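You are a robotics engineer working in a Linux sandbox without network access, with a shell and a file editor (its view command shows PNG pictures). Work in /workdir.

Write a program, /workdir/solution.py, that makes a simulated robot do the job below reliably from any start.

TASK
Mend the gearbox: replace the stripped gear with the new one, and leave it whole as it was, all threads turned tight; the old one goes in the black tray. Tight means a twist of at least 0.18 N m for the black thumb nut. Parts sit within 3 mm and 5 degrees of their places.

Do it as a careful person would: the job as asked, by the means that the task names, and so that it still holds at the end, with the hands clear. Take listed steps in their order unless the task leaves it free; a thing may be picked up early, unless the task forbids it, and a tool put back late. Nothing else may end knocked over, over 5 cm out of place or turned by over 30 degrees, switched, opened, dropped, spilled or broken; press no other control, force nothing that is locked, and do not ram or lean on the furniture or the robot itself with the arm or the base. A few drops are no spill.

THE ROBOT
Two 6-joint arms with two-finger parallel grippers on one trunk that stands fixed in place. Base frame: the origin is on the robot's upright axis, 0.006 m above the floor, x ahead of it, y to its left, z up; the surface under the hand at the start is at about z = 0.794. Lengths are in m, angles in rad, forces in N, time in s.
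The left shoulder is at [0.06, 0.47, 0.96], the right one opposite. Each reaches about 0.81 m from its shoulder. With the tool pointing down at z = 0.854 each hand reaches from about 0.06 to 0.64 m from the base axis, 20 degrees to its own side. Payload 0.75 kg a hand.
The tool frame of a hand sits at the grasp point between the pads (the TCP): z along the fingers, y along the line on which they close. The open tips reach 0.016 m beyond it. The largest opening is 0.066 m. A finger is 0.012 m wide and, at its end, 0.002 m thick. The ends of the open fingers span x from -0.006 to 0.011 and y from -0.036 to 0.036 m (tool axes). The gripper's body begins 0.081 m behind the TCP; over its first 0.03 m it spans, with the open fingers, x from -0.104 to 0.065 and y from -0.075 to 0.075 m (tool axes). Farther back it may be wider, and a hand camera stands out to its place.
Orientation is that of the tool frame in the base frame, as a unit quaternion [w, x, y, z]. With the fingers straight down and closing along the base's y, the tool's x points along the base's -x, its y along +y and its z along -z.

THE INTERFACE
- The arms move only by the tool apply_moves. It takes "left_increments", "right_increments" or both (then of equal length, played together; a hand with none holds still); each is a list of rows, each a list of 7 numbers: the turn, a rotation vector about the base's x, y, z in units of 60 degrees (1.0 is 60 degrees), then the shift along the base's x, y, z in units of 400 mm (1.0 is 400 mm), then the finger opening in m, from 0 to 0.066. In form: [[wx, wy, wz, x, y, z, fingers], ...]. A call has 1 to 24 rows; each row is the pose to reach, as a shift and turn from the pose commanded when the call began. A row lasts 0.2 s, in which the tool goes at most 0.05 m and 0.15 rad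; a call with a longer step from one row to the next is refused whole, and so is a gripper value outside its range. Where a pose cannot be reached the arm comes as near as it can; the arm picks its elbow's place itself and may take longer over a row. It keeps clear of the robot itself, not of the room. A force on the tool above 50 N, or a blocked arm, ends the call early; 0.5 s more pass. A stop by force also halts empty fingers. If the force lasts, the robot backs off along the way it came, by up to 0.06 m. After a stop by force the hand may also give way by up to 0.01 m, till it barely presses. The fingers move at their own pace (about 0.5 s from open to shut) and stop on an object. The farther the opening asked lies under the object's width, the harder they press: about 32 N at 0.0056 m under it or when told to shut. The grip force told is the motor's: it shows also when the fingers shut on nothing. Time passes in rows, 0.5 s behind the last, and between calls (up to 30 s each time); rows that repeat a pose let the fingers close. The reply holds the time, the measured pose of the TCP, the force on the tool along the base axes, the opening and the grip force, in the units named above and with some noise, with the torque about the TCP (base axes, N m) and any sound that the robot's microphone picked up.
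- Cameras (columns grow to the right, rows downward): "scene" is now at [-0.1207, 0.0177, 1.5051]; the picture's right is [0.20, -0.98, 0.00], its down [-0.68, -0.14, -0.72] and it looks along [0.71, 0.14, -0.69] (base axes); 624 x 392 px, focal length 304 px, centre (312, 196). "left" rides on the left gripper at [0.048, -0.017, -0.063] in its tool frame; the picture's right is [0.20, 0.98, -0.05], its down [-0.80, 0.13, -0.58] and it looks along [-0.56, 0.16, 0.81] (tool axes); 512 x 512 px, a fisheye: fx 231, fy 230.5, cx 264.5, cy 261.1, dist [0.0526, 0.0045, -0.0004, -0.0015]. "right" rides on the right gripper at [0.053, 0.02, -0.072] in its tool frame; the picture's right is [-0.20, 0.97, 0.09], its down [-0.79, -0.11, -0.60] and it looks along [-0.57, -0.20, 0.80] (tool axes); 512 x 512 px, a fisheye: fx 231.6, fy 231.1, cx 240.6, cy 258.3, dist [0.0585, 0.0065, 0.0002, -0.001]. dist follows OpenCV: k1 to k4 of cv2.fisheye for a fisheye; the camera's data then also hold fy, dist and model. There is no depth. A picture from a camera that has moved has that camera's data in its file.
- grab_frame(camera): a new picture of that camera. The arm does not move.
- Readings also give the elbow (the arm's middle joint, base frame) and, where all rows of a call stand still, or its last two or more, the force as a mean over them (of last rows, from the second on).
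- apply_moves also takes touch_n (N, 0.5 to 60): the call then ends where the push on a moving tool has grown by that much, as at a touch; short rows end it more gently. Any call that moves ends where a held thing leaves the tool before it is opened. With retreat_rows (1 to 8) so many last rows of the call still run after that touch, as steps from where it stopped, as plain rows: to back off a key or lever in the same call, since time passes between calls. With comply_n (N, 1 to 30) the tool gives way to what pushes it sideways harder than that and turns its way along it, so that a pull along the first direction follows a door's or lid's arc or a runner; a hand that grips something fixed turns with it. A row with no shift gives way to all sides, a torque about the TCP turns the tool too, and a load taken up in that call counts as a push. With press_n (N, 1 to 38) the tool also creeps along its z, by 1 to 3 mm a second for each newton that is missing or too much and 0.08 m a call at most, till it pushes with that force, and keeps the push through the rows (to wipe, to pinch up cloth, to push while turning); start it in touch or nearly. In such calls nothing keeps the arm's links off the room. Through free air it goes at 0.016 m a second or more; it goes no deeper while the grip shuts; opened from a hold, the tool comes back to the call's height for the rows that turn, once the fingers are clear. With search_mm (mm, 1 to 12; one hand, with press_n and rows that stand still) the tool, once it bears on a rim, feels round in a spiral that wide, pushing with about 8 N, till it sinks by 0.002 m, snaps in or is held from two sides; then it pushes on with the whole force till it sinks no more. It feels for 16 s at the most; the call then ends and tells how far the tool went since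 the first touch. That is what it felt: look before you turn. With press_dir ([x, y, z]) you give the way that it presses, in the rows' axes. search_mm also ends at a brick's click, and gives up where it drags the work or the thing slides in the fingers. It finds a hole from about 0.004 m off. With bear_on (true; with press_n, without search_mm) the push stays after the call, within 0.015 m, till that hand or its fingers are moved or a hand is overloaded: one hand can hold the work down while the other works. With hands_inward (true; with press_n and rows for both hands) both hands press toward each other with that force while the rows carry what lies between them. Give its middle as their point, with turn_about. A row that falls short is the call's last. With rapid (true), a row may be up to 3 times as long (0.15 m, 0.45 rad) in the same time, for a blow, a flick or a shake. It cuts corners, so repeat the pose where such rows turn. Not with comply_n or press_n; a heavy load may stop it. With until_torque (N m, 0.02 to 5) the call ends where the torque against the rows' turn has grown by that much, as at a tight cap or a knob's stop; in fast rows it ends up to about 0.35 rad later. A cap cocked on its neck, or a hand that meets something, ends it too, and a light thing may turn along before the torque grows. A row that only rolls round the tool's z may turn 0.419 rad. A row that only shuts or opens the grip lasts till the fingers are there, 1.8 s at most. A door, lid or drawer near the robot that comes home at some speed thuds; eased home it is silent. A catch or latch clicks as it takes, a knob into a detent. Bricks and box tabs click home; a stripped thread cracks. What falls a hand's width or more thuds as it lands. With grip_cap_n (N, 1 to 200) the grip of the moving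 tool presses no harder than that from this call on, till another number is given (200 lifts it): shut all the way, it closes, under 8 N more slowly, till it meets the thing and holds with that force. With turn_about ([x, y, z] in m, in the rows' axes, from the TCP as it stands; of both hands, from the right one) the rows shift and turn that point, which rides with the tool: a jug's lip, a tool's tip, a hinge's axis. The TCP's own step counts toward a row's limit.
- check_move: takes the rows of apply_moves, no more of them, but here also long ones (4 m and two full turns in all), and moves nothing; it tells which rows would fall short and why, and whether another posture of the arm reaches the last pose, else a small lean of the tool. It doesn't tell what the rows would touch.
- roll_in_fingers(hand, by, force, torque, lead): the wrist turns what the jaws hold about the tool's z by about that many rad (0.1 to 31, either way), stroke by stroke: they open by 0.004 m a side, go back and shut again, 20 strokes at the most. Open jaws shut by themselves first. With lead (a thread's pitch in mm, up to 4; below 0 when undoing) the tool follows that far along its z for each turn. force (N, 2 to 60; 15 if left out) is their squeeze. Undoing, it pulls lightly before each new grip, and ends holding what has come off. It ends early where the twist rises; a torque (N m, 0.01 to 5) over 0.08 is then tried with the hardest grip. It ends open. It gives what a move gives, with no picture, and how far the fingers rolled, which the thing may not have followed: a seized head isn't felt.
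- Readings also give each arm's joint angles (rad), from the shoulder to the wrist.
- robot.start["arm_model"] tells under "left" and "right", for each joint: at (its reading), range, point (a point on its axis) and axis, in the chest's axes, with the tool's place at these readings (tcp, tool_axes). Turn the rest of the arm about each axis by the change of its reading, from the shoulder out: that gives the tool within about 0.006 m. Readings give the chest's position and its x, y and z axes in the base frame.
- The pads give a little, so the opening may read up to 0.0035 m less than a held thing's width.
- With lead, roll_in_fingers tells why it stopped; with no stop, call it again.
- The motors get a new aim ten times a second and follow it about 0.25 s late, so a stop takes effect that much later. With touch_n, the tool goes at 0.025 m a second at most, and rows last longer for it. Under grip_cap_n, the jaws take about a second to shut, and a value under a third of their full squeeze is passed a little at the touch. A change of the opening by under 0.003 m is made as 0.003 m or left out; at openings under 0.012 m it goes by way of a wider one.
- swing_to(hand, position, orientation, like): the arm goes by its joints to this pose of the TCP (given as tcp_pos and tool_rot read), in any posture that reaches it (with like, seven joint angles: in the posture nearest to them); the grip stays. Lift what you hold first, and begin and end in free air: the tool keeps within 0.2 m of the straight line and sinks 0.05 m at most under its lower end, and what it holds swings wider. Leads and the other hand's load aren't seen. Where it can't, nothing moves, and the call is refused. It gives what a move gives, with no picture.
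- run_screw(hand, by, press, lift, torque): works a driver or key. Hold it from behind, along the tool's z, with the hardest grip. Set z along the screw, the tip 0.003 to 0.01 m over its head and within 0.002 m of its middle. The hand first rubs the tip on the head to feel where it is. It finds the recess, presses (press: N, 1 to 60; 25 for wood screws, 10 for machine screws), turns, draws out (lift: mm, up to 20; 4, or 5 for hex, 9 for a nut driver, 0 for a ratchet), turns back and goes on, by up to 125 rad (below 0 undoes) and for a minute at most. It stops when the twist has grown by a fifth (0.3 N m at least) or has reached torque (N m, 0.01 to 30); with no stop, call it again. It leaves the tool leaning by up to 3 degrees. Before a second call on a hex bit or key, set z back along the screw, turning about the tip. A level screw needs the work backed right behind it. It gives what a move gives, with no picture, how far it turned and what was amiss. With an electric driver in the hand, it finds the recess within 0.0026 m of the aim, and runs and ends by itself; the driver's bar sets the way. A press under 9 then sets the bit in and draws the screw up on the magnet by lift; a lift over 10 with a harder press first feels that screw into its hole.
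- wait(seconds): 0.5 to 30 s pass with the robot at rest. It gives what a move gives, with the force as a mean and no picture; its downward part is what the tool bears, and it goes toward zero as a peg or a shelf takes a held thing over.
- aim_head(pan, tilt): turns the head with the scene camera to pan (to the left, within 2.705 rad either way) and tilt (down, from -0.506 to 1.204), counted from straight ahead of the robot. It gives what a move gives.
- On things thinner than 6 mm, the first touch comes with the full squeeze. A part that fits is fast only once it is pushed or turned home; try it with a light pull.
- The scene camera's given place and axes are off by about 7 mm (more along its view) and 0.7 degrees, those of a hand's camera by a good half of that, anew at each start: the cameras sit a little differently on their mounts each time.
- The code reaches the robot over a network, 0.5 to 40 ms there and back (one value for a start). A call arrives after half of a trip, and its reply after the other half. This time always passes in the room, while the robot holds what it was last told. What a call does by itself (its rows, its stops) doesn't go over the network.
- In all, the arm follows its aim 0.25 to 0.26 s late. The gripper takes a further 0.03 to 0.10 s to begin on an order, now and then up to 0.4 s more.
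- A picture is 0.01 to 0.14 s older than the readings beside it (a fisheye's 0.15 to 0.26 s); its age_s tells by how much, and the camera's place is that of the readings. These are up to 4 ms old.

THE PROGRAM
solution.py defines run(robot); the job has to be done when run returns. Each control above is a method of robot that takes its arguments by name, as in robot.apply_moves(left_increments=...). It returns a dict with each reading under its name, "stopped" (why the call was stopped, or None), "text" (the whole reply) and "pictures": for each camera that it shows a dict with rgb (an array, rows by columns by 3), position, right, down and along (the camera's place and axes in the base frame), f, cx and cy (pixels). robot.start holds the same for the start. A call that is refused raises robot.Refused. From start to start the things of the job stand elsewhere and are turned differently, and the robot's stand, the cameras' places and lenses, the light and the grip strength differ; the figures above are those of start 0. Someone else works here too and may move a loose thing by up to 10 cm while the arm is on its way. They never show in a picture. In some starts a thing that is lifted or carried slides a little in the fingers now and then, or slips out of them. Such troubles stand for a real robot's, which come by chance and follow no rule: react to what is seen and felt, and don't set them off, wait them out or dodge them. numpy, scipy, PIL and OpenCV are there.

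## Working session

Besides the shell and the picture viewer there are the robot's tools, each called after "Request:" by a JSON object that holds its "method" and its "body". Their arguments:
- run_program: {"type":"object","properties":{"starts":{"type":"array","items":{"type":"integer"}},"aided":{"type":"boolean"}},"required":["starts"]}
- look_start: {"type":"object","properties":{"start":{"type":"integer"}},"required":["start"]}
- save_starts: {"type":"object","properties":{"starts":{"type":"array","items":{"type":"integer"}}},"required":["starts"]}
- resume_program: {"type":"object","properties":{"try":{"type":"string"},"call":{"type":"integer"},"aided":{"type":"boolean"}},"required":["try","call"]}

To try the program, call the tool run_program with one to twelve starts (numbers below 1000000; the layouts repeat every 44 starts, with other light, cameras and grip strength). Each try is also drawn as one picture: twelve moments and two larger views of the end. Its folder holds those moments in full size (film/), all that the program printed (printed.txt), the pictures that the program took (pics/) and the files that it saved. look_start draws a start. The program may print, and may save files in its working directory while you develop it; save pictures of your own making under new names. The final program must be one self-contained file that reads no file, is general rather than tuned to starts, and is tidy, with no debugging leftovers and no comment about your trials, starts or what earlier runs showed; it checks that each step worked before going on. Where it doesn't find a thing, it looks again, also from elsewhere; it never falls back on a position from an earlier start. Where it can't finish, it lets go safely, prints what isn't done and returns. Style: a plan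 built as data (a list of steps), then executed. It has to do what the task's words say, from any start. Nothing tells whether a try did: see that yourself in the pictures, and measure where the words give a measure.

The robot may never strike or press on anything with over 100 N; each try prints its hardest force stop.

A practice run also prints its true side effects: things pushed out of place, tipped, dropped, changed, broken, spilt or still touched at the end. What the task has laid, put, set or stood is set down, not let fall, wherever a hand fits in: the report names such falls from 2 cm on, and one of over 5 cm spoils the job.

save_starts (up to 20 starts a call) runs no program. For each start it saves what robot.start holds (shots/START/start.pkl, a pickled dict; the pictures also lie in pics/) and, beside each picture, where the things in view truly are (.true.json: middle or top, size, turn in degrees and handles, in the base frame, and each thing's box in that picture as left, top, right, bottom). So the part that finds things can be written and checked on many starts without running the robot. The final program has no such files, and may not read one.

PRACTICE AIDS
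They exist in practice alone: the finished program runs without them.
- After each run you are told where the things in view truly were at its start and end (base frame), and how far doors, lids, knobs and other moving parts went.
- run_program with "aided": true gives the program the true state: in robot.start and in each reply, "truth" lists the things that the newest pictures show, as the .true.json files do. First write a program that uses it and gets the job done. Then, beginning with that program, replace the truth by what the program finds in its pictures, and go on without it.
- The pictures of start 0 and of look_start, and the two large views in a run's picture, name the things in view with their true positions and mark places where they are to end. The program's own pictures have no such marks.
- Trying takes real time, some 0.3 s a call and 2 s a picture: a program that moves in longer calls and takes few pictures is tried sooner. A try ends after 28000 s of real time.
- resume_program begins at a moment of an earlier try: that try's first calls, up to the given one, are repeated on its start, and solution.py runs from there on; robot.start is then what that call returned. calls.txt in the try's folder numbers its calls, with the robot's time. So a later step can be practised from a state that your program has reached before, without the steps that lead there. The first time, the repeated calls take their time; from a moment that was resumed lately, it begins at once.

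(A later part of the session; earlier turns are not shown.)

```bash
cd /workdir && cat src/f_world.py src/z_plan.py
```

```text
# ---------------------------------------------------------------- what is where

PLAY = np.repeat([0.4 * MM, 0.004], 3)  # how far a free hand strays from its calibrated pose
STRAIN = np.repeat([1.5 * MM, 0.02], 3)  # the same for a hand that touches the gearbox
SLIDE = np.array([3 * MM, 3 * MM, 0, 0.04])  # how far a touch may move the gearbox
ADRIFT = np.array([0.05, 0.05, 0, 1.5])  # how far it may be off when it is sought
CLOSE, NEAR, FAR = (3, 2, 2), (7, 4, 2, 2), (22, 14, 9, 5, 3, 2)  # pixels within which edges are sought, round by round
TUMBLED = np.array([4 * MM, 4 * MM, 5 * MM, 0.15, 0.15, 0.15])  # how far a guess at a fallen part may be off
WORK_MIDDLE, WORK_RADIUS = (0.45, 0.0), 0.45  # the stretch of bench that the arms reach
FAIR, GOOD, SURE = 0.42, 0.6, 0.7  # the share of an outline that shows a thing: where expected, nearby, anywhere
BULK = [(0, (89, 41), 13), (0, (76, 31), 66), (89, (13, 15), 46)]  # the gearbox as blocks: x, halves, top
BASE_PATCH = ("grey", (0, 0, 10), (89, 41))
CLOSED_PATCHES = [BASE_PATCH, ("red", (0, 0, 52), (76, 29)), *[("black", (*stud, 64), (12, 12)) for stud in STUDS]]
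OPEN_PATCHES = [BASE_PATCH, ("blue", (*SHAFTS[0], 22), (20, 20))]


class Part:
    """A loose thing. Its holder is None on the table, the world in the gearbox, or an arm."""

    def __init__(self, name, solids, patches, height, seat=(0, 0, 0), free=0, grip=(0, 0, 0), width=0, slack=None):
        self.name, self.solids, self.patches = name, solids, patches
        self.half, self.height = np.array(patches[0][2]) * MM, height * MM
        self.round = self.half[0] == self.half[1]
        self.seat = level(np.array(seat) * MM)
        self.free = free * MM  # the lift that frees it from its seat
        self.grip, self.width = np.array(grip) * MM, width * MM  # where the fingertips go, and how far apart
        self.slack = slack  # how loosely it sits in its seat
        self.holder, self.local = None, None
        self.booked = None  # the place on the table that is kept for it
        self.waist = solids[0].middle * UP
        self.corners = np.vstack([solid.ends[:, 0] for solid in solids] + [solid.ends[:, 1] for solid in solids])

    def lowest(self, pose, size):
        return apply(pose, self.corners * size)[:, 2].min()

    def attitudes(self, pose):
        """Ways in which the part may lie, with its waist where that of pose is."""
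        if self.round:
            turns = [rot(UP * yaw) @ rot((0, tilt, 0)) for tilt in np.linspace(0, np.pi, 5)
                     for yaw in np.arange(10 if np.sin(tilt) > 0.1 else 1) * np.pi / 5]
        else:
            turns = [rot(UP * (yaw_of(pose) + flip)) @ rot((roll, pitch, 0))
                     for roll in (0, -0.4, 0.4) for pitch in (0, -0.3, 0.3) for flip in (0, np.pi)]
        return [frame(turn, apply(pose, self.waist) - turn @ self.waist) for turn in turns]


def gear_part(name, paint, pinion, seat):
    patches = [(paint, (0, 0, 6), (20, 20)), ("hole", (0, 0, 18), (2.3, 2.3))]
    return Part(name, gear(pinion, paint), patches, 18, seat, 46 - seat[2], (0, 0, 9), 2 * pinion)


class World:
    """The gearbox's pose and size and the arms' errors, estimated together, and where the parts are."""

    def __init__(self, robot):
        self.state = np.r_[0.4, 0.0, 0.8, 0.0, 1.0, np.zeros(36)]
        self.covariance = np.diag(np.r_[0.02, 0.02, 0.015, 0.1, 0.05, np.zeros(36)] ** 2)
        self.slots = {}
        for side, first in (("left", 5), ("right", 23)):
            arm = Arm(robot, side, self.state[first:first + 18])
            self.slots[arm] = np.arange(first, first + 18)
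            offsets = np.linalg.inv(np.eye(6) / 0.06 ** 2 + arm.jacobian[:3].T @ arm.jacobian[:3] / 0.006 ** 2)
            self.covariance[first:first + 12, first:first + 12] = block_diag(
                offsets, np.diag(np.repeat([0.6 * MM, 0.008], 3) ** 2))
        self.arms = list(self.slots)
        self.nuts = [Part(f"{name} nut", NUT, [("black", (0, 0, 11), (12.5, 12.5))], 14, (*stud, 52), 7, (0, 0, 5.5), 25)
                     for name, stud in zip(("first", "second"), STUDS)]
        self.cover = Part("cover", COVER, [("red", (0, 0, 5), (76, 29))], 5, (0, 0, 47), 12, (0, 0, -2.5), 58,
                          [0.7 * MM, 0.7 * MM, 0.1 * MM, 0.002, 0.002, 0.01])
        self.rod = Part("rod", ROD, [("orange", (-3, 0, 9), (46, 5)), ("black", (43, 0, 9), (3, 5))], 11,
                        (55.5, -9.3, 35), 11, (27, 0, 3), 10, [3 * MM, 0.5 * MM, 0.2 * MM, 0.01, 0.01, 0.02])
        self.green = gear_part("green gear", "green", 9.95, (*SHAFTS[2], 28))
        self.old = gear_part("stripped gear", "ivory", 7.9, (*SHAFTS[1], 21))
        self.new = gear_part("new gear", "ivory", 7.9, (*SHAFTS[1], 21))
        self.bin = Part("black tray", BLACK_TRAY, [("charcoal", (0, 0, 18), (48.5, 48.4))], 23)
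        self.spares = Part("white tray", WHITE_TRAY, [("white", (0, 0, 7), (48.5, 48.4))], 10)
        self.case = Part("gearbox", BODY, CLOSED_PATCHES, 52, grip=(0, 0, 43), width=58)
        for part in (self.case, *self.nuts, self.cover, self.rod, self.green, self.old):
            part.holder, part.local = self, part.seat
        self.trays = [self.bin, self.spares]
        self.parts = [*self.nuts, self.cover, self.rod, self.green, self.old, self.new]

    @property
    def box(self):
        return level(self.state[:3], self.state[3])

    @property
    def table(self):
        return self.state[2]

    @property
    def size(self):
        return self.state[4]

    def scale(self, part):
        return 1.0 if part in self.trays else self.size

    def seat(self, part):
        return self.box @ sized(part.seat, self.size)

    def pose(self, part):
        if part.holder is self:
            return self.box @ sized(part.local, self.size)
        return part.holder.pose @ part.local if part.holder else part.local

    def assign(self, part, holder, pose=None):
        """Notes what holds a part, and its pose if that is new."""
        pose = self.pose(part) if pose is None else pose
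        if holder is self:
            pose = sized(inv(self.box) @ pose, 1 / self.size)
        elif holder:
            pose = inv(holder.pose) @ pose
        part.holder, part.local = holder, pose

    def room(self, points, ignore=()):
        """How far points are from the gearbox and from the things on the table."""
        blocks = [(part.local, part.half * self.scale(part) / self.size, part.height) for part in self.parts + self.trays
                  if part.holder is None and part.local is not None and part not in ignore]
        blocks += [(part.booked, part.half, 0) for part in self.parts if part.booked is not None and part not in ignore]
        if self not in ignore:
            blocks += [(self.box @ level((x * MM * self.size, 0, 0)), np.array(half) * MM, top * MM)
                       for x, half, top in BULK]
        room = np.full(points.shape[:-1], 1.0)
        for pose, half, top in blocks:
            local = apply(inv(pose), points)
            room = np.minimum(room, np.maximum(outside(local, half * self.size), local[..., 2] - top * self.size))
        return room

    def suggest(self, view, part):
        """Poses, best first, at which an overview seems to show a part."""
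        pieces = [(part.solids, np.eye(4))]
        if part is self.case:
            pieces += [(p.solids, p.local) for p in (self.cover, self.rod) if p.holder is self]
        guesses = likely_poses(view, view.pose, self.patches(part), np.r_[WORK_MIDDLE, self.table], WORK_RADIUS,
                               self.scale(part))
        guesses = [guess for guess in guesses if self.vacant(part, guess)]
        ranked = []
        for rank, guess in enumerate(guesses[:6]):
            for flip in (0, np.pi)[:len(pieces)]:
                def pose(x, origin=guess @ level((0, 0, 0), flip)):
                    return origin @ level((x[0], x[1], 0), x[2])

                def scene(x):
                    whole = scaled(inv(view.pose) @ pose(x), self.scale(part) + x[3])
                    return [(view, [(solids, whole @ local) for solids, local in pieces], len(pieces))]

                fit = Fit(scene, [0.01, 0.01, 0.15, 0.04], (9, 7, 5, 3, 2) if part is self.case else (5, 3, 2))
                remote = max(norm((guess - self.box)[:2, 3]) - 0.25, 0)
                ranked.append((fit.share - 0.15 * np.sqrt(rank) - remote, pose(fit.x)))
                note("suggest", part.name, rank, fit.count, fit.share, pose(fit.x)[:2, 3] * 1000, ranked[-1][0])
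        return [pose for _, pose in sorted(ranked, key=lambda pair: -pair[0])]

    def patches(self, part):
        return OPEN_PATCHES if part is self.case and self.cover.holder is not self else part.patches

    def vacant(self, part, pose):
        """Whether no other thing that could be taken for this part is known to be at pose."""
        if part is self.case:
            return True
        if part in self.trays:
            return self.room(pose[:3, 3], (part, *self.parts)) > 0.03
        return all(norm((self.pose(other) - pose)[:3, 3]) > 0.02
                   for other in self.parts if other is not part and other.local is not None)

    def loosen(self, spread=SLIDE):
        """Allows for the gearbox having moved."""
        self.covariance[:4, :4] += np.diag(spread ** 2)

    def fit_box(self, arm, shot, reaches, guess=None):
        """Fits the gearbox and the arm's errors to a hand picture, without taking the result over."""
        known, before = np.r_[:5, self.slots[arm]], self.state.copy()
        whiten = np.linalg.inv(np.linalg.cholesky(self.covariance[np.ix_(known, known)]))
        gain = self.covariance[:, known] @ whiten.T
        matched = [p for p in self.parts if p.holder is self and p not in self.nuts]
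        loose = [p for p in matched if p.slack]
        matched = loose if self.cover in matched else matched
        others = [p for p in self.parts if p.holder in (self, arm) and p not in matched]

        def scene(x):
            self.state[:] = before + gain @ x[:len(known)]
            eye = inv(arm.pose_at(shot.angles) @ arm.mount)
            moves = dict(zip(loose, map(nudge, x[len(known):].reshape(-1, 6))))
            things = [(BODY, scaled(eye @ self.box, self.size))]
            things += [(p.solids, scaled(eye @ self.pose(p) @ moves.get(p, np.eye(4)), self.size))
                       for p in matched + others]
            things += fingers(arm.mount, shot.opening)
            self.state[:] = before
            return [(shot.view, things, 1 + len(matched))]

        spread = np.concatenate([np.ones(len(known)), *[p.slack for p in loose]])
        start = np.zeros(len(spread))
        if guess is not None:
            start[:len(known)] = whiten[:, :4] @ gap(guess, self.box)[[0, 1, 2, 5]]
        fit = Fit(scene, spread, reaches, start)
        fit.gain, fit.surprise = gain, norm(fit.x[:len(known)])
        note("box", arm.side, reaches[0], fit.count, round(fit.share, 2), round(fit.surprise, 1), (gain @ fit.x[:len(known)])[:5] * 1000, fit=fit)
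        return fit

    def track(self, arm, shot, play=PLAY, search=False):
        """Updates all that a hand picture of the gearbox tells; False if it does not show it there."""
        slots = self.slots[arm]
        arm.play[:] = self.covariance[slots[12:]] = self.covariance[:, slots[12:]] = 0
        self.covariance[slots, slots] += np.r_[np.full(6, 2e-4), np.zeros(6), play] ** 2
        before = self.covariance.copy()
        self.loosen(ADRIFT * search)
        fits = [self.fit_box(arm, shot, NEAR)]
        if search:
            guesses = self.guesses(arm, shot, self.case, self.box[:3, 3])[:1]
            guesses += [guess @ level((0, 0, 0), np.pi) for guess in guesses]
            fits += [self.fit_box(arm, shot, FAR, guess) for guess in guesses]
        elif fits[0].share < 0.75 and fits[0].count > 60:
            fits.append(self.fit_box(arm, shot, FAR))
        fit = max(fits, key=lambda fit: fit.share - 0.005 * fit.surprise)
        if fit.share < (GOOD if search or fit.surprise > 4 else FAIR) or fit.surprise > 12 or search and fit.count < 100:
            self.covariance = before
            return False
        count = fit.gain.shape[1]
        self.state += fit.gain @ fit.x[:count]
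        self.covariance -= fit.gain @ (np.eye(count) - fit.covariance[:count, :count]) @ fit.gain.T
        return True

    def screens(self, arm, shot, part):
        """The things that may hide a part in a hand picture."""
        eye = inv(arm.pose_at(shot.angles) @ arm.mount)
        holders = [arm] if part is self.case else [arm, self]
        return [(p.solids, scaled(eye @ self.pose(p), self.size)) for p in (self.case, *self.parts)
                if p.holder in holders and p is not part] + fingers(arm.mount, shot.opening)

    def guesses(self, arm, shot, part, centre, radius=0.13):
        """Poses round centre, best first, at which a hand picture seems to show a part."""
        camera, screens = arm.pose_at(shot.angles) @ arm.mount, self.screens(arm, shot, part)

        def visible(pose):
            points = apply(inv(camera) @ pose, rim(part.half) + UP * part.height / 2)
            return np.mean(shot.view.shows(shot.view.project(points)) & ~hidden(screens, points)) > 0.6

        poses = likely_poses(shot.view, camera, self.patches(part), centre, radius, self.scale(part), screens,
                             1.2 if part in self.trays else 0.3)
        return [pose for pose in poses if self.vacant(part, pose) and visible(pose)]

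    def locate(self, arm, shots, part, guesses, spread, reaches=NEAR, enough=0.88):
        """How well hand pictures show a part near the best of the guesses, and its pose there."""
        sights = [(shot.view, inv(arm.pose_at(shot.angles) @ arm.mount), self.screens(arm, shot, part)) for shot in shots]
        spread, best, found = np.r_[spread, np.full(3 * len(shots) - 3, 0.5 * MM)], 0.0, None
        for guess in guesses:
            pivot = guess @ level(part.grip) if part.holder else level(apply(guess, part.waist))

            def pose(x, guess=guess, pivot=pivot):
                return pivot @ nudge(x) @ inv(pivot) @ guess

            def scene(x):
                strays = np.r_[0, 0, 0, x[6:]].reshape(-1, 3)
                return [(view, [(part.solids, scaled(eye @ shifted(pose(x), stray), self.scale(part))), *screens], 1)
                        for (view, eye, screens), stray in zip(sights, strays)]

            fit = Fit(scene, spread, reaches)
            note("part", part.name, fit.count, round(fit.share, 2), fit.x * 1000, fit=fit)
            share = fit.share + 0.1 * (part in (self.green, self.old, self.new))  # teeth blur their edges
            if share > best:
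                best, found = share, pose(fit.x)
            if best > enough:
                break
        return best, found

    def rummage(self, arm, shot, part, centre):
        """How well a hand picture shows a part lying anyhow round centre, on the table or the gearbox, and its pose."""
        eye, finds = (arm.pose_at(shot.angles) @ arm.mount)[:3, 3], [(0.0, None)]
        for height in (0.002, 0.025, 0.05):
            guesses = self.guesses(arm, shot, part, np.r_[centre[:2], self.table + height], 0.16)
            for guess in [g for g in guesses if height < 0.01 or self.over_box(g[:3, 3])][:4]:
                ray, poses = apply(guess, part.waist) - eye, part.attitudes(guess)
                drops = [part.lowest(pose, self.size) - guess[2, 3] for pose in poses]
                poses = [shifted(pose, -ray * drop / ray[2]) for pose, drop in zip(poses, drops)]
                finds.append(self.locate(arm, [shot], part, poses, TUMBLED, (8, 5, 2), enough=1))
        return max(finds, key=lambda find: find[0])

    def over_box(self, position):
        return self.room(np.r_[position[:2], self.table], self.parts + self.trays) < 0.01


# ---------------------------------------------------------------- the plan

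Step = namedtuple("Step", "words skill part", defaults=[None])

PLAN = [
    Step("look over the bench", Job.survey),
    Step("unscrew", Job.unscrew, "first nut"),
    Step("unscrew", Job.unscrew, "second nut"),
    Step("take off", Job.take_out, "cover"),
    Step("take out", Job.take_out, "rod"),
    Step("take out", Job.take_out, "green gear"),
    Step("discard", Job.discard, "stripped gear"),
    Step("put in", Job.put_in, "new gear"),
    Step("put back", Job.put_in, "green gear"),
    Step("put back", Job.put_in, "rod"),
    Step("align", Job.align, "rod"),
    Step("put back", Job.put_in, "cover"),
    Step("screw on", Job.screw_on, "first nut"),
    Step("screw on", Job.screw_on, "second nut"),
    Step("leave the gearbox where it stood", Job.slide_home),
    Step("align", Job.align, "rod"),
    Step("take the hands away", Job.withdraw),
]
ATTEMPTS = 6


def describe(step):
    return f"{step.words} the {step.part}" if step.part else step.words


def perform(job, step):
    """Does one step; after a mishap it looks at things anew and tries again."""
    parts = [part for part in job.world.parts if part.name == step.part]
    for attempt in range(ATTEMPTS):
        try:
            if attempt:
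                job.recover(parts)
            return step.skill(job, *parts)
        except (Mishap, job.robot.Refused) as mishap:
            print(f"{describe(step)}: {mishap}")
            note("MISHAP", mishap)
    raise Failure(f"it went wrong {ATTEMPTS} times")


def run(robot):
    job = Job(robot)
    for index, step in enumerate(PLAN):
        try:
            perform(job, step)
        except Failure as failure:
            print(f"Stopped, because {failure}. Not done: {'; '.join(map(describe, PLAN[index:]))}.")
            with suppress(Failure, Mishap, robot.Refused):
                job.let_go()
                job.withdraw()
            return
    print("The gearbox is mended.")
```

```bash
cd /workdir && cat src/h_plan.py src/i_job.py
```

```text
# ---------------------------------------------------------------- choosing grips and places

TIP = 16 * MM  # from the TCP to the fingertips
AJAR = 14 * MM  # how much wider than a part the jaws open
AWKWARD = 10.0  # the cost of a pose at one of its limits
REACH = (0.54, 0.595)  # from shoulder to wrist: with ease, and at most
LEANS = (0, -0.1, 0.1, -0.2, 0.2, -0.3, 0.3, -0.4, 0.4, -0.5, 0.5)
ALL_ROUND = np.arange(24) * np.pi / 12
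LENGTHWISE = np.add.outer([0, np.pi], [0, -0.25, 0.25, -0.5, 0.5]).ravel()

Stands = namedtuple("Stands", "poses costs ignore")  # poses that a part might take, and what it may touch there
Choice = namedtuple("Choice", "cost arm grip source target")


def ramp(value, easy, limit):
    """A cost that grows from nothing at easy to AWKWARD at limit."""
    return AWKWARD * np.maximum((value - easy) / (limit - easy), 0) ** 3


def turned(pose, yaws):
    return np.array([pose @ level((0, 0, 0), yaw) for yaw in yaws])


def spread_out(poses, points):
    """The points in each of the poses."""
    return points @ poses[:, :3, :3].transpose(0, 2, 1) + poses[:, None, :3, 3]


def bearing(vectors):
    return np.arctan2(vectors[..., 1], vectors[..., 0])


def hand_points(arm, opening):
    """Points that bound the hand, in tool axes: fingers, body and camera."""
    sections = [(-4, 11, 2, 16), (-10, 15, 12, -7), (-17, 21, 22, -29), (-30, 40, 26, -50)]
    points = [(x, side * (opening / MM / 2 + y), z) for *xs, y, z in sections for x in xs for side in (1, -1)]
    points += [(x, y, -81) for x in (-104, -20, 65) for y in (-75, 0, 75)]
    points += [arm.mount[:3, 3] / MM + (x, y, 8) for x in (-15, 20) for y in (-20, 20)]
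    return np.array(points) * MM


def forearm_points(arm, wrists):
    """Points along the forearm, for places of the wrist counted from the shoulder."""
    rise = unit(UP - unit(wrists) * unit(wrists)[:, 2:])
    elbows = wrists / 2 + rise * np.sqrt(np.maximum(arm.link_length ** 2 - norm(wrists / 2) ** 2, 0))[:, None]
    return arm.shoulder + np.linspace(elbows, wrists, 6, axis=1)[:, 1:]


class Planner:
    """Chooses the arm, the grip and the place for a part."""

    def __init__(self, world, bench):
        self.world, self.bench = world, bench

    def best(self, arm, stands, grip=np.eye(4), opening=WIDE):
        """The cost and pose of the stand that the arm serves best with this grip."""
        tools = stands.poses @ grip
        wrists = tools[:, :3, 3] - arm.hand_length * tools[:, :3, 2] - arm.shoulder
        rolls = abs(wrap(bearing(-tools[:, :3, 0]) - bearing(wrists)))
        costs = stands.costs + ramp(norm(wrists + 0.02 * UP), *REACH) + ramp(rolls, 2.3, 2.85) + 0.05 * rolls
        few = np.argsort(costs)[:300]
        points = spread_out(tools[few], hand_points(arm, opening))
        costs = costs[few] + ramp(self.world.room(points, stands.ignore).min(1), 0.025, 0.002)
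        costs += ramp(self.bench.room(points).min(1), 0.04, -0.004)
        costs += ramp(self.bench.room(forearm_points(arm, wrists[few]), high=True).min(1).clip(0.038), 0.08, 0.03)
        return costs.min(), stands.poses[few[costs.argmin()]]

    def opening(self, part):
        return min(part.width * self.world.size + AJAR, WIDE)

    def grip(self, part, turn=0.0, lean=0.0):
        """The tool's pose in a part's axes. A nut lies on the wrist's axis, the rest in the middle of the pads."""
        pad = np.array([0 if part in self.world.nuts else 2.5 * MM, 0, TIP])
        tips = part.grip * self.world.size + UP * abs(lean) * 4 * MM
        return pointing_down(tips, turn) @ frame(rot((0, lean, 0))) @ frame(None, -pad)

    def choose(self, part, targets):
        """The best way to take a part from where it is to one of the targets."""
        sources, best = self.present(part), None
        for lean in LEANS[:1] if part in self.world.nuts else LEANS:
            for arm in self.world.arms:
                for turn in (0,) if part.round else (0, np.pi):
                    grip = self.grip(part, turn, lean)
                    cost, source = self.best(arm, sources, grip, self.opening(part))
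                    cost += ramp(abs(lean), -0.2, 0.42 if self.world in (*sources.ignore, *targets.ignore) else 0.7)
                    cost += 0.5 * turn * (part is self.world.rod)  # the fingers would hide its long end
                    if best is None or cost < best.cost:
                        more, target = self.best(arm, targets, grip, self.opening(part))
                        if best is None or cost + more < best.cost:
                            best = Choice(cost + more, arm, grip, source, target)
        return best

    def present(self, part):
        """A part where it is."""
        world, pose = self.world, self.world.pose(part)
        if part.holder is world:
            return self.seat(part, frame(world.box[:3, :3], pose[:3, 3]) if part.round else pose)
        around = [tray for tray in world.trays if outside(apply(inv(tray.local), pose[:3, 3]), tray.half) < 0]
        return Stands(turned(pose, ALL_ROUND if part.round else [0]), 0.0, (part, *around))

    def seat(self, part, pose=None):
        """A part in the gearbox. The jaws close across it, clear of the other shafts."""
        yaws = ALL_ROUND if part in self.world.nuts else LENGTHWISE if part.round else np.zeros(1)
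        costs = 0.0 if part in self.world.nuts else 4 * np.sin(yaws) ** 2
        return Stands(turned(self.world.seat(part) if pose is None else pose, yaws), costs, (part, self.world))

    def tray(self, part):
        """A part on the floor of the black tray."""
        places = np.array([(x, y, 4) for x in (-10, 0, 10) for y in (-10, 0, 10)]) * MM
        poses = np.concatenate([turned(self.world.bin.local @ level(place), ALL_ROUND) for place in places])
        return Stands(poses, np.repeat(100 * norm(places[:, :2]), len(ALL_ROUND)), (part, self.world.bin))

    def aside(self, part, taker=None):
        """A part on the bare table near the gearbox, if need be where another arm can take it."""
        world, steps = self.world, np.arange(-0.32, 0.33, 0.0125)
        places = world.box[:3, 3] + [(x, y, 0) for x in steps for y in steps]
        places = places[np.minimum(self.bench.inside(places), world.room(places, (part,))) > part.half.min()]
        if not len(places):
            raise Failure(f"there is no room on the table for the {part.name}")
        poses = np.tile(turned(np.eye(4), ALL_ROUND), (len(places), 1, 1))
        poses[:, :3, 3] = places = np.repeat(places, len(ALL_ROUND), 0)
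        points = spread_out(poses, rim(part.half * world.size))
        costs = ramp(self.bench.inside(points).min(1), 0.035, -0.004) + 8 * norm(places - world.box[:3, 3])
        costs += ramp(world.room(points, (part,)).min(1), 0.045, 0.008)
        if taker:
            costs += 60 * np.maximum(norm((places - taker.shoulder)[:, :2]) - 0.52, 0)
        return Stands(poses, costs - costs.min(), (part,))

    def stretch(self, poses):
        """The cost of reaching both nuts, with the gearbox in each of these poses."""
        world = self.world
        nuts = spread_out(poses, np.array([nut.seat[:3, 3] for nut in world.nuts]) * world.size)
        spans = [norm(nuts + UP * (0.04 + arm.hand_length) - arm.shoulder) for arm in world.arms]
        return ramp(np.min(spans, 0), *REACH).sum(1)

    def slid(self, part, home=None):
        """The gearbox slid to where the arms reach its nuts, or back home."""
        world, steps = self.world, np.arange(-10, 11) * 0.01
        origin = world.box if home is None else level((*home[:2, 3], world.table), yaw_of(home))
        moves = np.array([(x, y, 0, 0, 0, yaw) for x in steps for y in steps for yaw in np.linspace(-0.3, 0.3, 5)])
        poses = np.array([moved(origin, move) for move in moves])
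        points = spread_out(poses, rim(np.array([0.096, 0.042]) * world.size) + [0.006, 0, 0])
        costs = 40 * norm((poses - world.box)[:, :2, 3]) + 4 * abs(moves[:, 5])
        costs += ramp(world.room(points, (world,)).min(1), 0.02, 0)
        if home is None:
            costs += self.stretch(poses) + ramp(self.bench.inside(points).min(1), 0.02, -0.015)
        else:
            costs += ramp(norm(moves[:, :2]), 0.012, 0.03) + ramp(abs(moves[:, 5]), 0, 0.3)
        return Stands(poses, costs - costs.min(), (world,))

    def book(self):
        """Keeps a place on the table for each part that is laid aside, the most demanding first."""
        world = self.world
        for part in (world.cover, *world.nuts, world.rod, world.green):
            if part.holder is not world:
                continue
            choice = self.choose(part, self.aside(part))
            part.booked = choice.target
            note("booked", part.name, choice.arm.side, round(choice.cost, 1), choice.target[:3, 3] * 1000)

    def viewpoint(self, arm, target, distance, turn=0.0, lean=0.0):
        """The cost and tool pose of a view of target from above, with the wrist near this turn and lean."""
        eye, out = arm.mount[:3, 3], unit((target - arm.shoulder) * [1, 1, 0])
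        aside = np.cross(out, UP)
        options = [(far, twist, tip) for far in (0, 0.03, 0.06) for twist in wrap(ALL_ROUND)
                   for tip in np.arange(-0.4, 0.8, 0.1)]
        tools = []
        for far, twist, tip in options:
            tool = frame(rot(aside * tip) @ rot(UP * (bearing(out) + twist)) @ DOWN)
            tools.append(shifted(tool, target - apply(tool, eye + (distance + far) * unit([0.025, 0, TIP] - eye))))
        tools, (far, twist, tip) = np.array(tools), np.transpose(options)
        costs = 20 * far + (twist - turn) ** 2 + 15 * (tip - lean) ** 2
        costs += ramp(tools[:, 2, 3] - self.world.table, 0.125, 0.11)
        return self.best(arm, Stands(tools, costs, ()))


# ---------------------------------------------------------------- getting about and looking

CROSSING = 0.115  # the TCP's height over the table at which hand and load clear the gearbox
LYING = np.array([5 * MM, 5 * MM, 1.5 * MM, 0.005, 0.005, 0.08])  # how far a part may be off: on the table,
HELD = np.array([2 * MM, 0.3 * MM, 2 * MM, 0.012, 0.04, 0.012])  # in the fingers,
PIVOTING = HELD * [0.3, 1, 0.2, 1, 1, 1]  # in the fingers if it is long and held by one end,
THREADED = np.array([0.4 * MM, 0.4 * MM, 3 * MM, 0.01, 0.01, 1e-4])  # and on a stud or shaft
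WIDER = (16, 10, 6, 3, 2)  # pixels within which the edges of a part that has shifted are sought


class Scout:
    """Moves the hands about and finds things with the cameras."""

    def __init__(self, robot):
        self.robot, self.world = robot, World(robot)
        self.planner = self.home = None
        self.tracked = False  # whether the last picture showed the gearbox where it should be

    def nearest(self, position):
        return min(self.world.arms, key=lambda arm: norm(arm.shoulder - position))

    def raised(self, pose):
        return shifted(pose, UP * max(self.world.table + CROSSING - pose[2, 3], 0))

    def rise(self, arm):
        if arm.pose[2, 3] < self.world.table + CROSSING - 5 * MM:
            arm.go(self.raised(arm.pose), pace=0.02)

    def withdraw(self, busy=None):
        """Brings the arms to rest, save a busy one."""
        for arm in self.world.arms:
            if arm is not busy:
                self.rise(arm)
                arm.rest()

    def travel(self, arm, goal):
        """Goes up, across and down to goal, with the other arm at rest; the hand turns where it has room."""
        self.withdraw(arm)
        middle = arm.shoulder + 0.85 * (self.world.box[:3, 3] - arm.shoulder)

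        def carried(pose, place):
            turn = bearing(place - arm.shoulder) - bearing(pose[:3, 3] - arm.shoulder)
            return frame(rot(UP * turn) @ pose[:3, :3], (*place[:2], pose[2, 3]))

        end = self.raised(goal)
        arm.unfold(shifted(carried(end, middle), 0.04 * UP))
        self.rise(arm)
        arm.play[:] = 0
        start = arm.pose
        places = np.array([(start[:3, 3] + end[:3, 3]) / 2, start[:3, 3], end[:3, 3], (*middle[:2], end[2, 3])])
        sweep = 0.13 * np.column_stack([np.cos(ALL_ROUND), np.sin(ALL_ROUND), 0 * ALL_ROUND]) + 0.08 * UP
        place = places[np.minimum(self.planner.bench.room(places[:, None] + sweep).min(1), 0.02).argmax()]
        arm.go(carried(start, place), carried(end, place), end)
        if end[2, 3] > goal[2, 3] + MM:
            arm.go(goal, pace=0.02)

    def overview(self, pan):
        self.withdraw()
        self.robot.aim_head(pan=pan, tilt=0.95)
        return View(self.robot.grab_frame(camera="scene")["pictures"]["scene"])

    def view(self, target, distance, turn=0.0, lean=0.0, arm=None):
        """A hand picture of target, by default from the arm that gets there best; and that arm."""
        arms = [arm] if arm else self.world.arms
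        views = {arm: self.planner.viewpoint(arm, target, distance, turn, lean) for arm in arms}
        arm = min(views, key=lambda arm: views[arm][0] + 2 * arm.resting)
        self.travel(arm, views[arm][1])
        return arm, arm.snap()

    def look(self, arm):
        shot = arm.snap()
        self.tracked = self.world.track(arm, shot)
        note("look", self.tracked, truth=self.world)
        return shot

    def refine(self, arm, shot, part, spread):
        """Takes a part's pose from a picture that shows it about where it is expected; gives how well it does."""
        world, spread = self.world, np.r_[spread[:5], 1e-4 if part.round else spread[5]]
        share, pose = 0.0, None
        for wider, reaches, doubt, gain in ((spread, CLOSE, 1, 0), (spread, NEAR, 0.95, 0.04), (spread, WIDER, 0.97, 0.03),
                                            (3 * spread + np.repeat([MM, 0], 3), WIDER, 0.75, 0.12)):
            if share < doubt:
                other = world.locate(arm, [shot], part, [world.pose(part)], wider, reaches)
                if other[0] > share + gain:
                    share, pose = other
        if share > GOOD:
            world.assign(part, part.holder, pose)
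        return share

    def spot(self, arm, shot, part):
        """Seeks a lying part in a picture, round where it is thought to be; False if it is not there."""
        world = self.world
        guesses = world.guesses(arm, shot, part, np.r_[part.local[:2, 3], world.table + 2 * MM])
        if part in (world.cover, world.rod):
            guesses = [pose for guess in guesses for pose in turned(guess, (0, np.pi))]
        share, pose = world.locate(arm, [shot], part, guesses, LYING * [1, 1, 3, 1, 1, 1],
                                   WIDER if part in world.trays else (8, 5, 3, 2))
        found = share > SURE and abs(pose[2, 3] - world.table) < 0.015
        if found:
            world.assign(part, None, shifted(pose, UP * (world.table - pose[2, 3]) * (part in world.trays)))
        return found

    def glimpse(self, arm, shot, part):
        """Finds a lying part in a picture, where it is expected or else nearby; False if it is not there."""
        last = part.local
        share = self.refine(arm, shot, part, LYING)
        seen = share > 0.85 or self.spot(arm, shot, part) or share > GOOD
        if part.round:
            part.local = frame(last[:3, :3], part.local[:3, 3])
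        elif part in self.world.trays:
            part.local = level((*part.local[:2, 3], self.world.table), yaw_of(part.local))
        return seen

    def haunts(self, part, arm=None):
        """Where to look for a part, and from which side: where it was, then where overviews suggest."""
        last, arms = self.world.pose(part), [arm] if arm else self.world.arms
        for turn in (0, 2.1, -2.1):
            yield last, turn
        for pan in (0, -0.5, 0.5):
            for guess in self.world.suggest(self.overview(pan), part)[:3]:
                if min(self.planner.viewpoint(arm, guess[:3, 3], 0.19)[0] for arm in arms) < AWKWARD:
                    yield guess, 4 * pan

    def seek_box(self, arm=None):
        """Finds the gearbox; gives the arm and the picture that showed it."""
        world = self.world
        for pose, turn in self.haunts(world.case, arm):
            world.state[[0, 1, 3]] = *pose[:2, 3], yaw_of(pose)
            seeker, shot = self.view(pose[:3, 3] + 0.04 * UP, 0.21, turn, 0.15, arm)
            if seeker.bracket is seeker.told:
                seeker.calibrate([seeker.first, shot])
            if world.track(seeker, shot, search=True):
                return seeker, shot
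        raise Failure("the gearbox is nowhere to be seen")

    def seek(self, part, arm=None):
        """Finds a lying part; gives the arm and the picture that showed it."""
        for pose, turn in self.haunts(part, arm):
            part.local = level((*pose[:2, 3], self.world.table), yaw_of(pose))
            seeker, shot = self.view(part.local[:3, 3], 0.19, turn, arm=arm)
            if self.spot(seeker, shot, part):
                note("found", part.name, part.local[:3, 3] * 1000)
                return seeker, shot
            if arm and turn < 0:
                raise Mishap(f"the {part.name} is not where it was")
        raise Failure(f"the {part.name} is nowhere to be seen")

    def calibrate(self, arm):
        """Learns an arm's errors from pictures of the gearbox from several sides."""
        world, shots = self.world, [arm.first, self.seek_box(arm)[1]]
        for distance, turn, lean in ((0.17, -1.7, 0.1), (0.17, 1.7, 0.1), (0.16, 0, 0.5), (0.14, 0, 0)):
            shots.append(self.view(world.box[:3, 3] + 0.04 * UP, distance, turn, lean, arm)[1])
            if len(shots) < 5:
                arm.calibrate(shots)
            self.tracked = world.track(arm, shots[-1])
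            note("track", self.tracked, truth=world)
        note("offsets", arm.offset * 1000, arm.bend * 1000)

    def survey(self):
        """Maps the bench, calibrates both arms and finds the gearbox, the trays and the new gear."""
        world = self.world
        for pan in (0, -0.4, 0.4):
            view = self.overview(pan)
            for part in (world.case, *world.trays):
                guesses = world.suggest(view, part)
                if not guesses:
                    break
                if part is world.case:
                    world.state[[0, 1, 3]] = *guesses[0][:2, 3], yaw_of(guesses[0])
                else:
                    part.local = guesses[0]
            else:
                break
        else:
            raise Failure(f"the {part.name} is nowhere to be seen")
        self.planner, rough = Planner(world, Bench(view, world)), world.box[:3, 3]
        for arm in sorted(world.arms, key=lambda arm: norm(arm.shoulder - rough)):
            self.calibrate(arm)
        if norm(world.box[:3, 3] - rough) < 0.05:
            self.planner.bench.shift(world.box[:3, 3] - rough)
        self.home = world.box
        for tray in sorted(world.trays, key=lambda tray: norm(tray.local[:3, 3] - arm.shoulder)):
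            sight = self.seek(tray)
            if tray is world.spares:
                world.new.local = shifted(tray.local, 4 * MM * UP)
                if not self.spot(*sight, world.new):
                    self.seek(world.new)
```

```bash
cd /workdir && sed -n 1,250p src/j_skills.py
```

```text
# ---------------------------------------------------------------- the work

STROKE = 2.9  # the wrist rolls this far to either side
TIGHT = 0.18  # N m
FRICTION, LOOSE, FIRM = 0.03, 0.14, 0.36  # twists as read: of the wrist alone, at most of a loose nut, and ample
SEATED = 1.8 * MM  # how far above its seat a held part may seem to be


class Job(Scout):
    """The skills that the plan's steps use."""

    weight = 1.0  # the push on a nut that keeps the gearbox from turning along; it grows if need be

    def raised_by(self, part):
        """How far a part is above its seat."""
        return (self.world.pose(part) - self.world.seat(part))[2, 3]

    def check_grip(self, arm, part):
        if abs(arm.opening + 1.2 * MM - part.width * self.world.size) > 3 * MM:
            raise Mishap(f"the fingers do not hold the {part.name}")

    def check_hold(self, arm, part, play=PLAY):
        """Sees how a part sits in the fingers."""
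        self.check_grip(arm, part)
        local = part.local
        side = np.sign(local[1, 1])
        part.local = frame(rot(np.cross(local[:3, 1], (0, side, 0))) @ local[:3, :3], local[:3, 3] * [1, 0, 1])
        shot = arm.snap()
        if self.refine(arm, shot, part, PIVOTING if part is self.world.rod else HELD) < FAIR:
            raise Mishap(f"the {part.name} has shifted in the fingers")
        self.tracked = self.world.track(arm, shot, play)
        note("hold", arm.opening, part.local[:3, 3] * 1000, rotvec(DOWN @ part.local[:3, :3]) * 1000, self.tracked, truth=self.world)

    # ------------------------------------------------------------ taking and putting

    def sight(self, arm, part):
        """Sees just where a part lies or sits."""
        shot, last = self.look(arm), part.local
        if part.holder is self.world:
            seen = self.tracked and self.refine(arm, shot, part, part.slack or THREADED) > FAIR
        else:
            seen = self.glimpse(arm, shot, part)
        if not seen or norm((part.local - last)[:3, 3]) > 0.02:
            raise Mishap(f"the {part.name} is not where it was")

    def grasp(self, part, choice):
        """Brings the fingers down round a part, looking as they go, and shuts them."""
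        world, arm = self.world, choice.arm
        world.assign(part, part.holder, choice.source)
        top, length = (part.height - part.grip[2]) * world.size, 0 if part.round else 0.03

        def goal(height):
            return shifted(world.pose(part) @ choice.grip, UP * height)

        arm.jaws = self.planner.opening(part)
        self.travel(arm, goal(top + 0.03))
        self.sight(arm, part)
        for _ in range(3):
            arm.reach(goal(top + 5 * MM), 1.5 * MM, 3 * MM, length=length)
            self.sight(arm, part)
            if norm(gap(goal(0), arm.pose)[:2]) < 4 * MM:
                break
        thin = part.holder is None and part.grip[2] < 0
        if thin:
            arm.trim(goal(top), 0.7 * MM, length=length, landing=True)
            arm.land(goal(-4 * MM)[2, 3])
        else:
            arm.reach(goal(0), MM, length=length)
        arm.grip(0, pressing=thin)

    def pick(self, part, choice):
        """Grips a part and lifts it clear."""
        world, arm = self.world, choice.arm
        seated = part.holder is world
        self.grasp(part, choice)
        world.assign(part, arm)
        world.loosen(SLIDE * seated)
        self.check_hold(arm, part, STRAIN)
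        tips = [[(x, side * arm.opening / 2, TIP) for x in (-MM, 8.7 * MM)] for side in (1, -1)]
        bite = part.height * world.size - apply(inv(part.local), tips)[..., 2].min(1).max()
        note("bite", part.name, bite * 1000)
        if bite < 1.5 * MM:
            raise Mishap(f"the fingers have too little of the {part.name}")
        low = arm.pose
        arm.go(shifted(low, UP * (part.free * world.size * seated + 8 * MM)), pace=0.004)
        world.loosen(SLIDE * seated)
        self.check_hold(arm, part)
        if seated and not self.tracked:
            arm.go(low, pace=0.004)
            raise Mishap(f"the gearbox moved with the {part.name}")

    def release(self, arm, part, holder):
        """Lets go of a part that has landed and draws the hand up."""
        self.world.assign(part, holder)
        arm.grip(self.planner.opening(part))
        arm.go(shifted(arm.pose, UP * (part.height - part.grip[2] + 12 * MM)), pace=0.008)

    def lower(self, arm, part, target, clearance=2 * MM):
        """Lowers a held part to the table at target and lets go of it there."""
        goal = target @ inv(part.local)
        self.travel(arm, shifted(goal, 0.03 * UP))
        arm.go(shifted(goal, clearance * UP), pace=0.008)
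        if not arm.land(goal[2, 3] - 0.015):
            raise Mishap(f"nothing bears the {part.name}")
        note("landed", gap(goal, arm.pose) * 1000)
        self.release(arm, part, None)
        part.local, part.booked = level(part.local[:3, 3], yaw_of(part.local)), None

    def stand(self, arm, part, stands):
        """The best of the stands for a part as the arm holds it."""
        return self.planner.best(arm, stands, inv(part.local), self.planner.opening(part))[1]

    def set_down(self, arm, part, stands):
        """Puts a held part down on one of the stands."""
        self.lower(arm, part, self.stand(arm, part, stands), 4 * MM)
        self.sight(arm, part)

    def insert(self, arm, part, target, depth):
        """Lowers a held part onto its shaft, studs or guide, till it is at most depth above target."""
        world = self.world
        target = inv(world.box) @ target
        mouth, length = part.free * world.size, 0 if part.round else 0.7 * part.half[0]
        firmness = 1.0 if part in (world.rod, *world.nuts) else 1.5

        def goal(height):
            return shifted(world.box @ target, UP * height) @ inv(part.local)

        def see(play):
            self.check_hold(arm, part, play)
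            if not self.tracked:
                raise Mishap("the gearbox is not where it was")

        see(PLAY)
        for _ in range(3):
            arm.reach(goal(mouth + 5 * MM), 1.5 * MM, 2.5 * MM, point=part.local[:3, 3], length=length)
            see(PLAY)
            arm.trim(goal(0.55 * mouth if part is world.rod else mouth), 0.6 * MM, part.local[:3, 3], length, landing=True)
            for width in (0, 0.014, 0.02, 0.026):
                if width:
                    arm.wiggle(width, 1.5 * width * (not part.round))
                if not arm.land(goal(min(mouth, self.raised_by(part)) - 3 * MM)[2, 3], firmness):
                    if self.raised_by(part) > 8 * MM:
                        arm.go(goal(4 * MM), pace=0.004)
                    arm.land(goal(-4 * MM)[2, 3], firmness)
                note("down", width, self.raised_by(part) * 1000, gap(goal(0), arm.pose) * 1000)
                if self.raised_by(part) < depth:
                    break
            world.loosen()
            see(STRAIN)
            note("seen", self.raised_by(part) * 1000, gap(goal(0), arm.pose) * 1000)
            if self.raised_by(part) < depth and norm(gap(goal(0), arm.pose)[:2]) < 2.5 * MM:
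                return
            arm.go(shifted(arm.pose, UP * (mouth + 5 * MM - self.raised_by(part))), pace=0.004)
        raise Mishap(f"the {part.name} does not go into its seat")

    def fetch(self, part, place):
        """Takes up a part with an arm that reaches its place; by way of the table if none reaches both."""
        planner = self.planner
        for _ in range(4):
            stands = place(part)
            choice = planner.choose(part, stands)
            note("choice", part.name, choice.arm.side, choice.cost, rotvec(choice.grip[:3, :3] @ DOWN), choice.target[:3, 3] * 1000)
            relay = None
            if choice.cost > AWKWARD:
                stands = planner.aside(part, self.nearest(stands.poses[0, :3, 3]))
                relay = planner.choose(part, stands)
                note("relay", part.name, relay.arm.side, relay.cost, rotvec(relay.grip[:3, :3] @ DOWN), relay.target[:3, 3] * 1000)
            if relay is None or norm((relay.target - relay.source)[:3, 3]) < 0.03:
                self.pick(part, choice)
                return choice.arm
            self.pick(part, relay)
            self.set_down(relay.arm, part, stands)
        raise Failure(f"no arm can take the {part.name} to its place")

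    def take_out(self, part):
        """Lifts a part out of the gearbox and lays it aside."""
        if part.holder is self.world:
            stands = self.planner.aside(part)
            choice = self.planner.choose(part, stands)
            note("choice", part.name, choice.arm.side, choice.cost, rotvec(choice.grip[:3, :3] @ DOWN), choice.target[:3, 3] * 1000)
            self.pick(part, choice)
            self.set_down(choice.arm, part, stands)

    def discard(self, part):
        """Sets a part down in the black tray."""
        tray = self.world.bin
        arm = self.fetch(part, self.planner.tray)
        self.travel(arm, self.raised(self.stand(arm, part, self.planner.tray(part)) @ inv(part.local)))
        if not self.glimpse(arm, arm.snap(), tray):
            self.seek(tray, arm)
        self.set_down(arm, part, self.planner.tray(part))
        if outside(apply(inv(tray.local), part.local[:3, 3]), tray.half) > -0.018:
            raise Mishap(f"the {part.name} is not in the {tray.name}")

    def check_seat(self, arm, part, height=2 * MM):
        """Sees that a part that was let go of sits in its seat, at most this far above it."""
        world, part.local = self.world, part.seat.copy()
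        world.loosen()
        if self.refine(arm, self.look(arm), part, np.maximum(part.slack or 0, THREADED)) < GOOD:
            raise Mishap(f"the {part.name} is not to be seen in its seat")
        miss = gap(part.local, part.seat)
        note("seated", part.name, miss * 1000)
        miss[0] *= 0.25 if part is world.rod else 1  # it can still be slid along
        if not self.tracked or norm(miss[:3]) > 2.5 * MM or miss[2] > height or norm(miss[3:]) > 0.07:
            raise Mishap(f"the {part.name} does not sit well")

    def put_in(self, part):
        """Puts a part into its seat in the gearbox."""
        arm = self.fetch(part, self.planner.seat)
        target = self.stand(arm, part, self.planner.seat(part))
        self.travel(arm, shifted(target, UP * (part.free + 0.025)) @ inv(part.local))
        self.insert(arm, part, target, SEATED)
        self.release(arm, part, self.world)
        self.check_seat(arm, part)

    def align(self, rod):
        """Slides the rod along its guide, by its outer end, till it is in its place."""
        world = self.world
        arm = self.view(apply(world.seat(rod), (0.02, 0, 0)), 0.13)[0]

        def short():
            return world.box[:3, 0] * (rod.seat - rod.local)[0, 3] * world.size

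        for _ in range(5):
            self.sight(arm, rod)
            note("align", rod.local[:3, 3] * 1000)
            if norm(short()) < 1.6 * MM:
                return
            choice = self.planner.choose(rod, self.planner.present(rod))
            arm = choice.arm
            self.grasp(rod, choice._replace(grip=shifted(choice.grip, (0.012, 0, 0))))
            self.check_grip(arm, rod)
            goal = shifted(arm.pose, short())
            world.assign(rod, arm)
            arm.reach(goal, 0.8 * MM, 3 * MM)
            self.release(arm, rod, world)
            self.check_seat(arm, rod)
        raise Mishap(f"the {rod.name} does not slide to its place")

    # ------------------------------------------------------------ the gearbox as a whole

    def drag(self, stands):
        """Grips the gearbox by its cover and slides it over the table to one of the stands."""
        world, case = self.world, self.world.case
        _, arm, grip, _, target = choice = self.planner.choose(case, stands)
        note("drag", arm.side, choice.cost, rotvec(grip[:3, :3] @ DOWN), gap(target, world.box) * 1000)
        arm.jaws = WIDE
        self.travel(arm, shifted(world.box @ grip, 0.04 * UP))
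        for height in (0.014, 0):
            self.look(arm)
```

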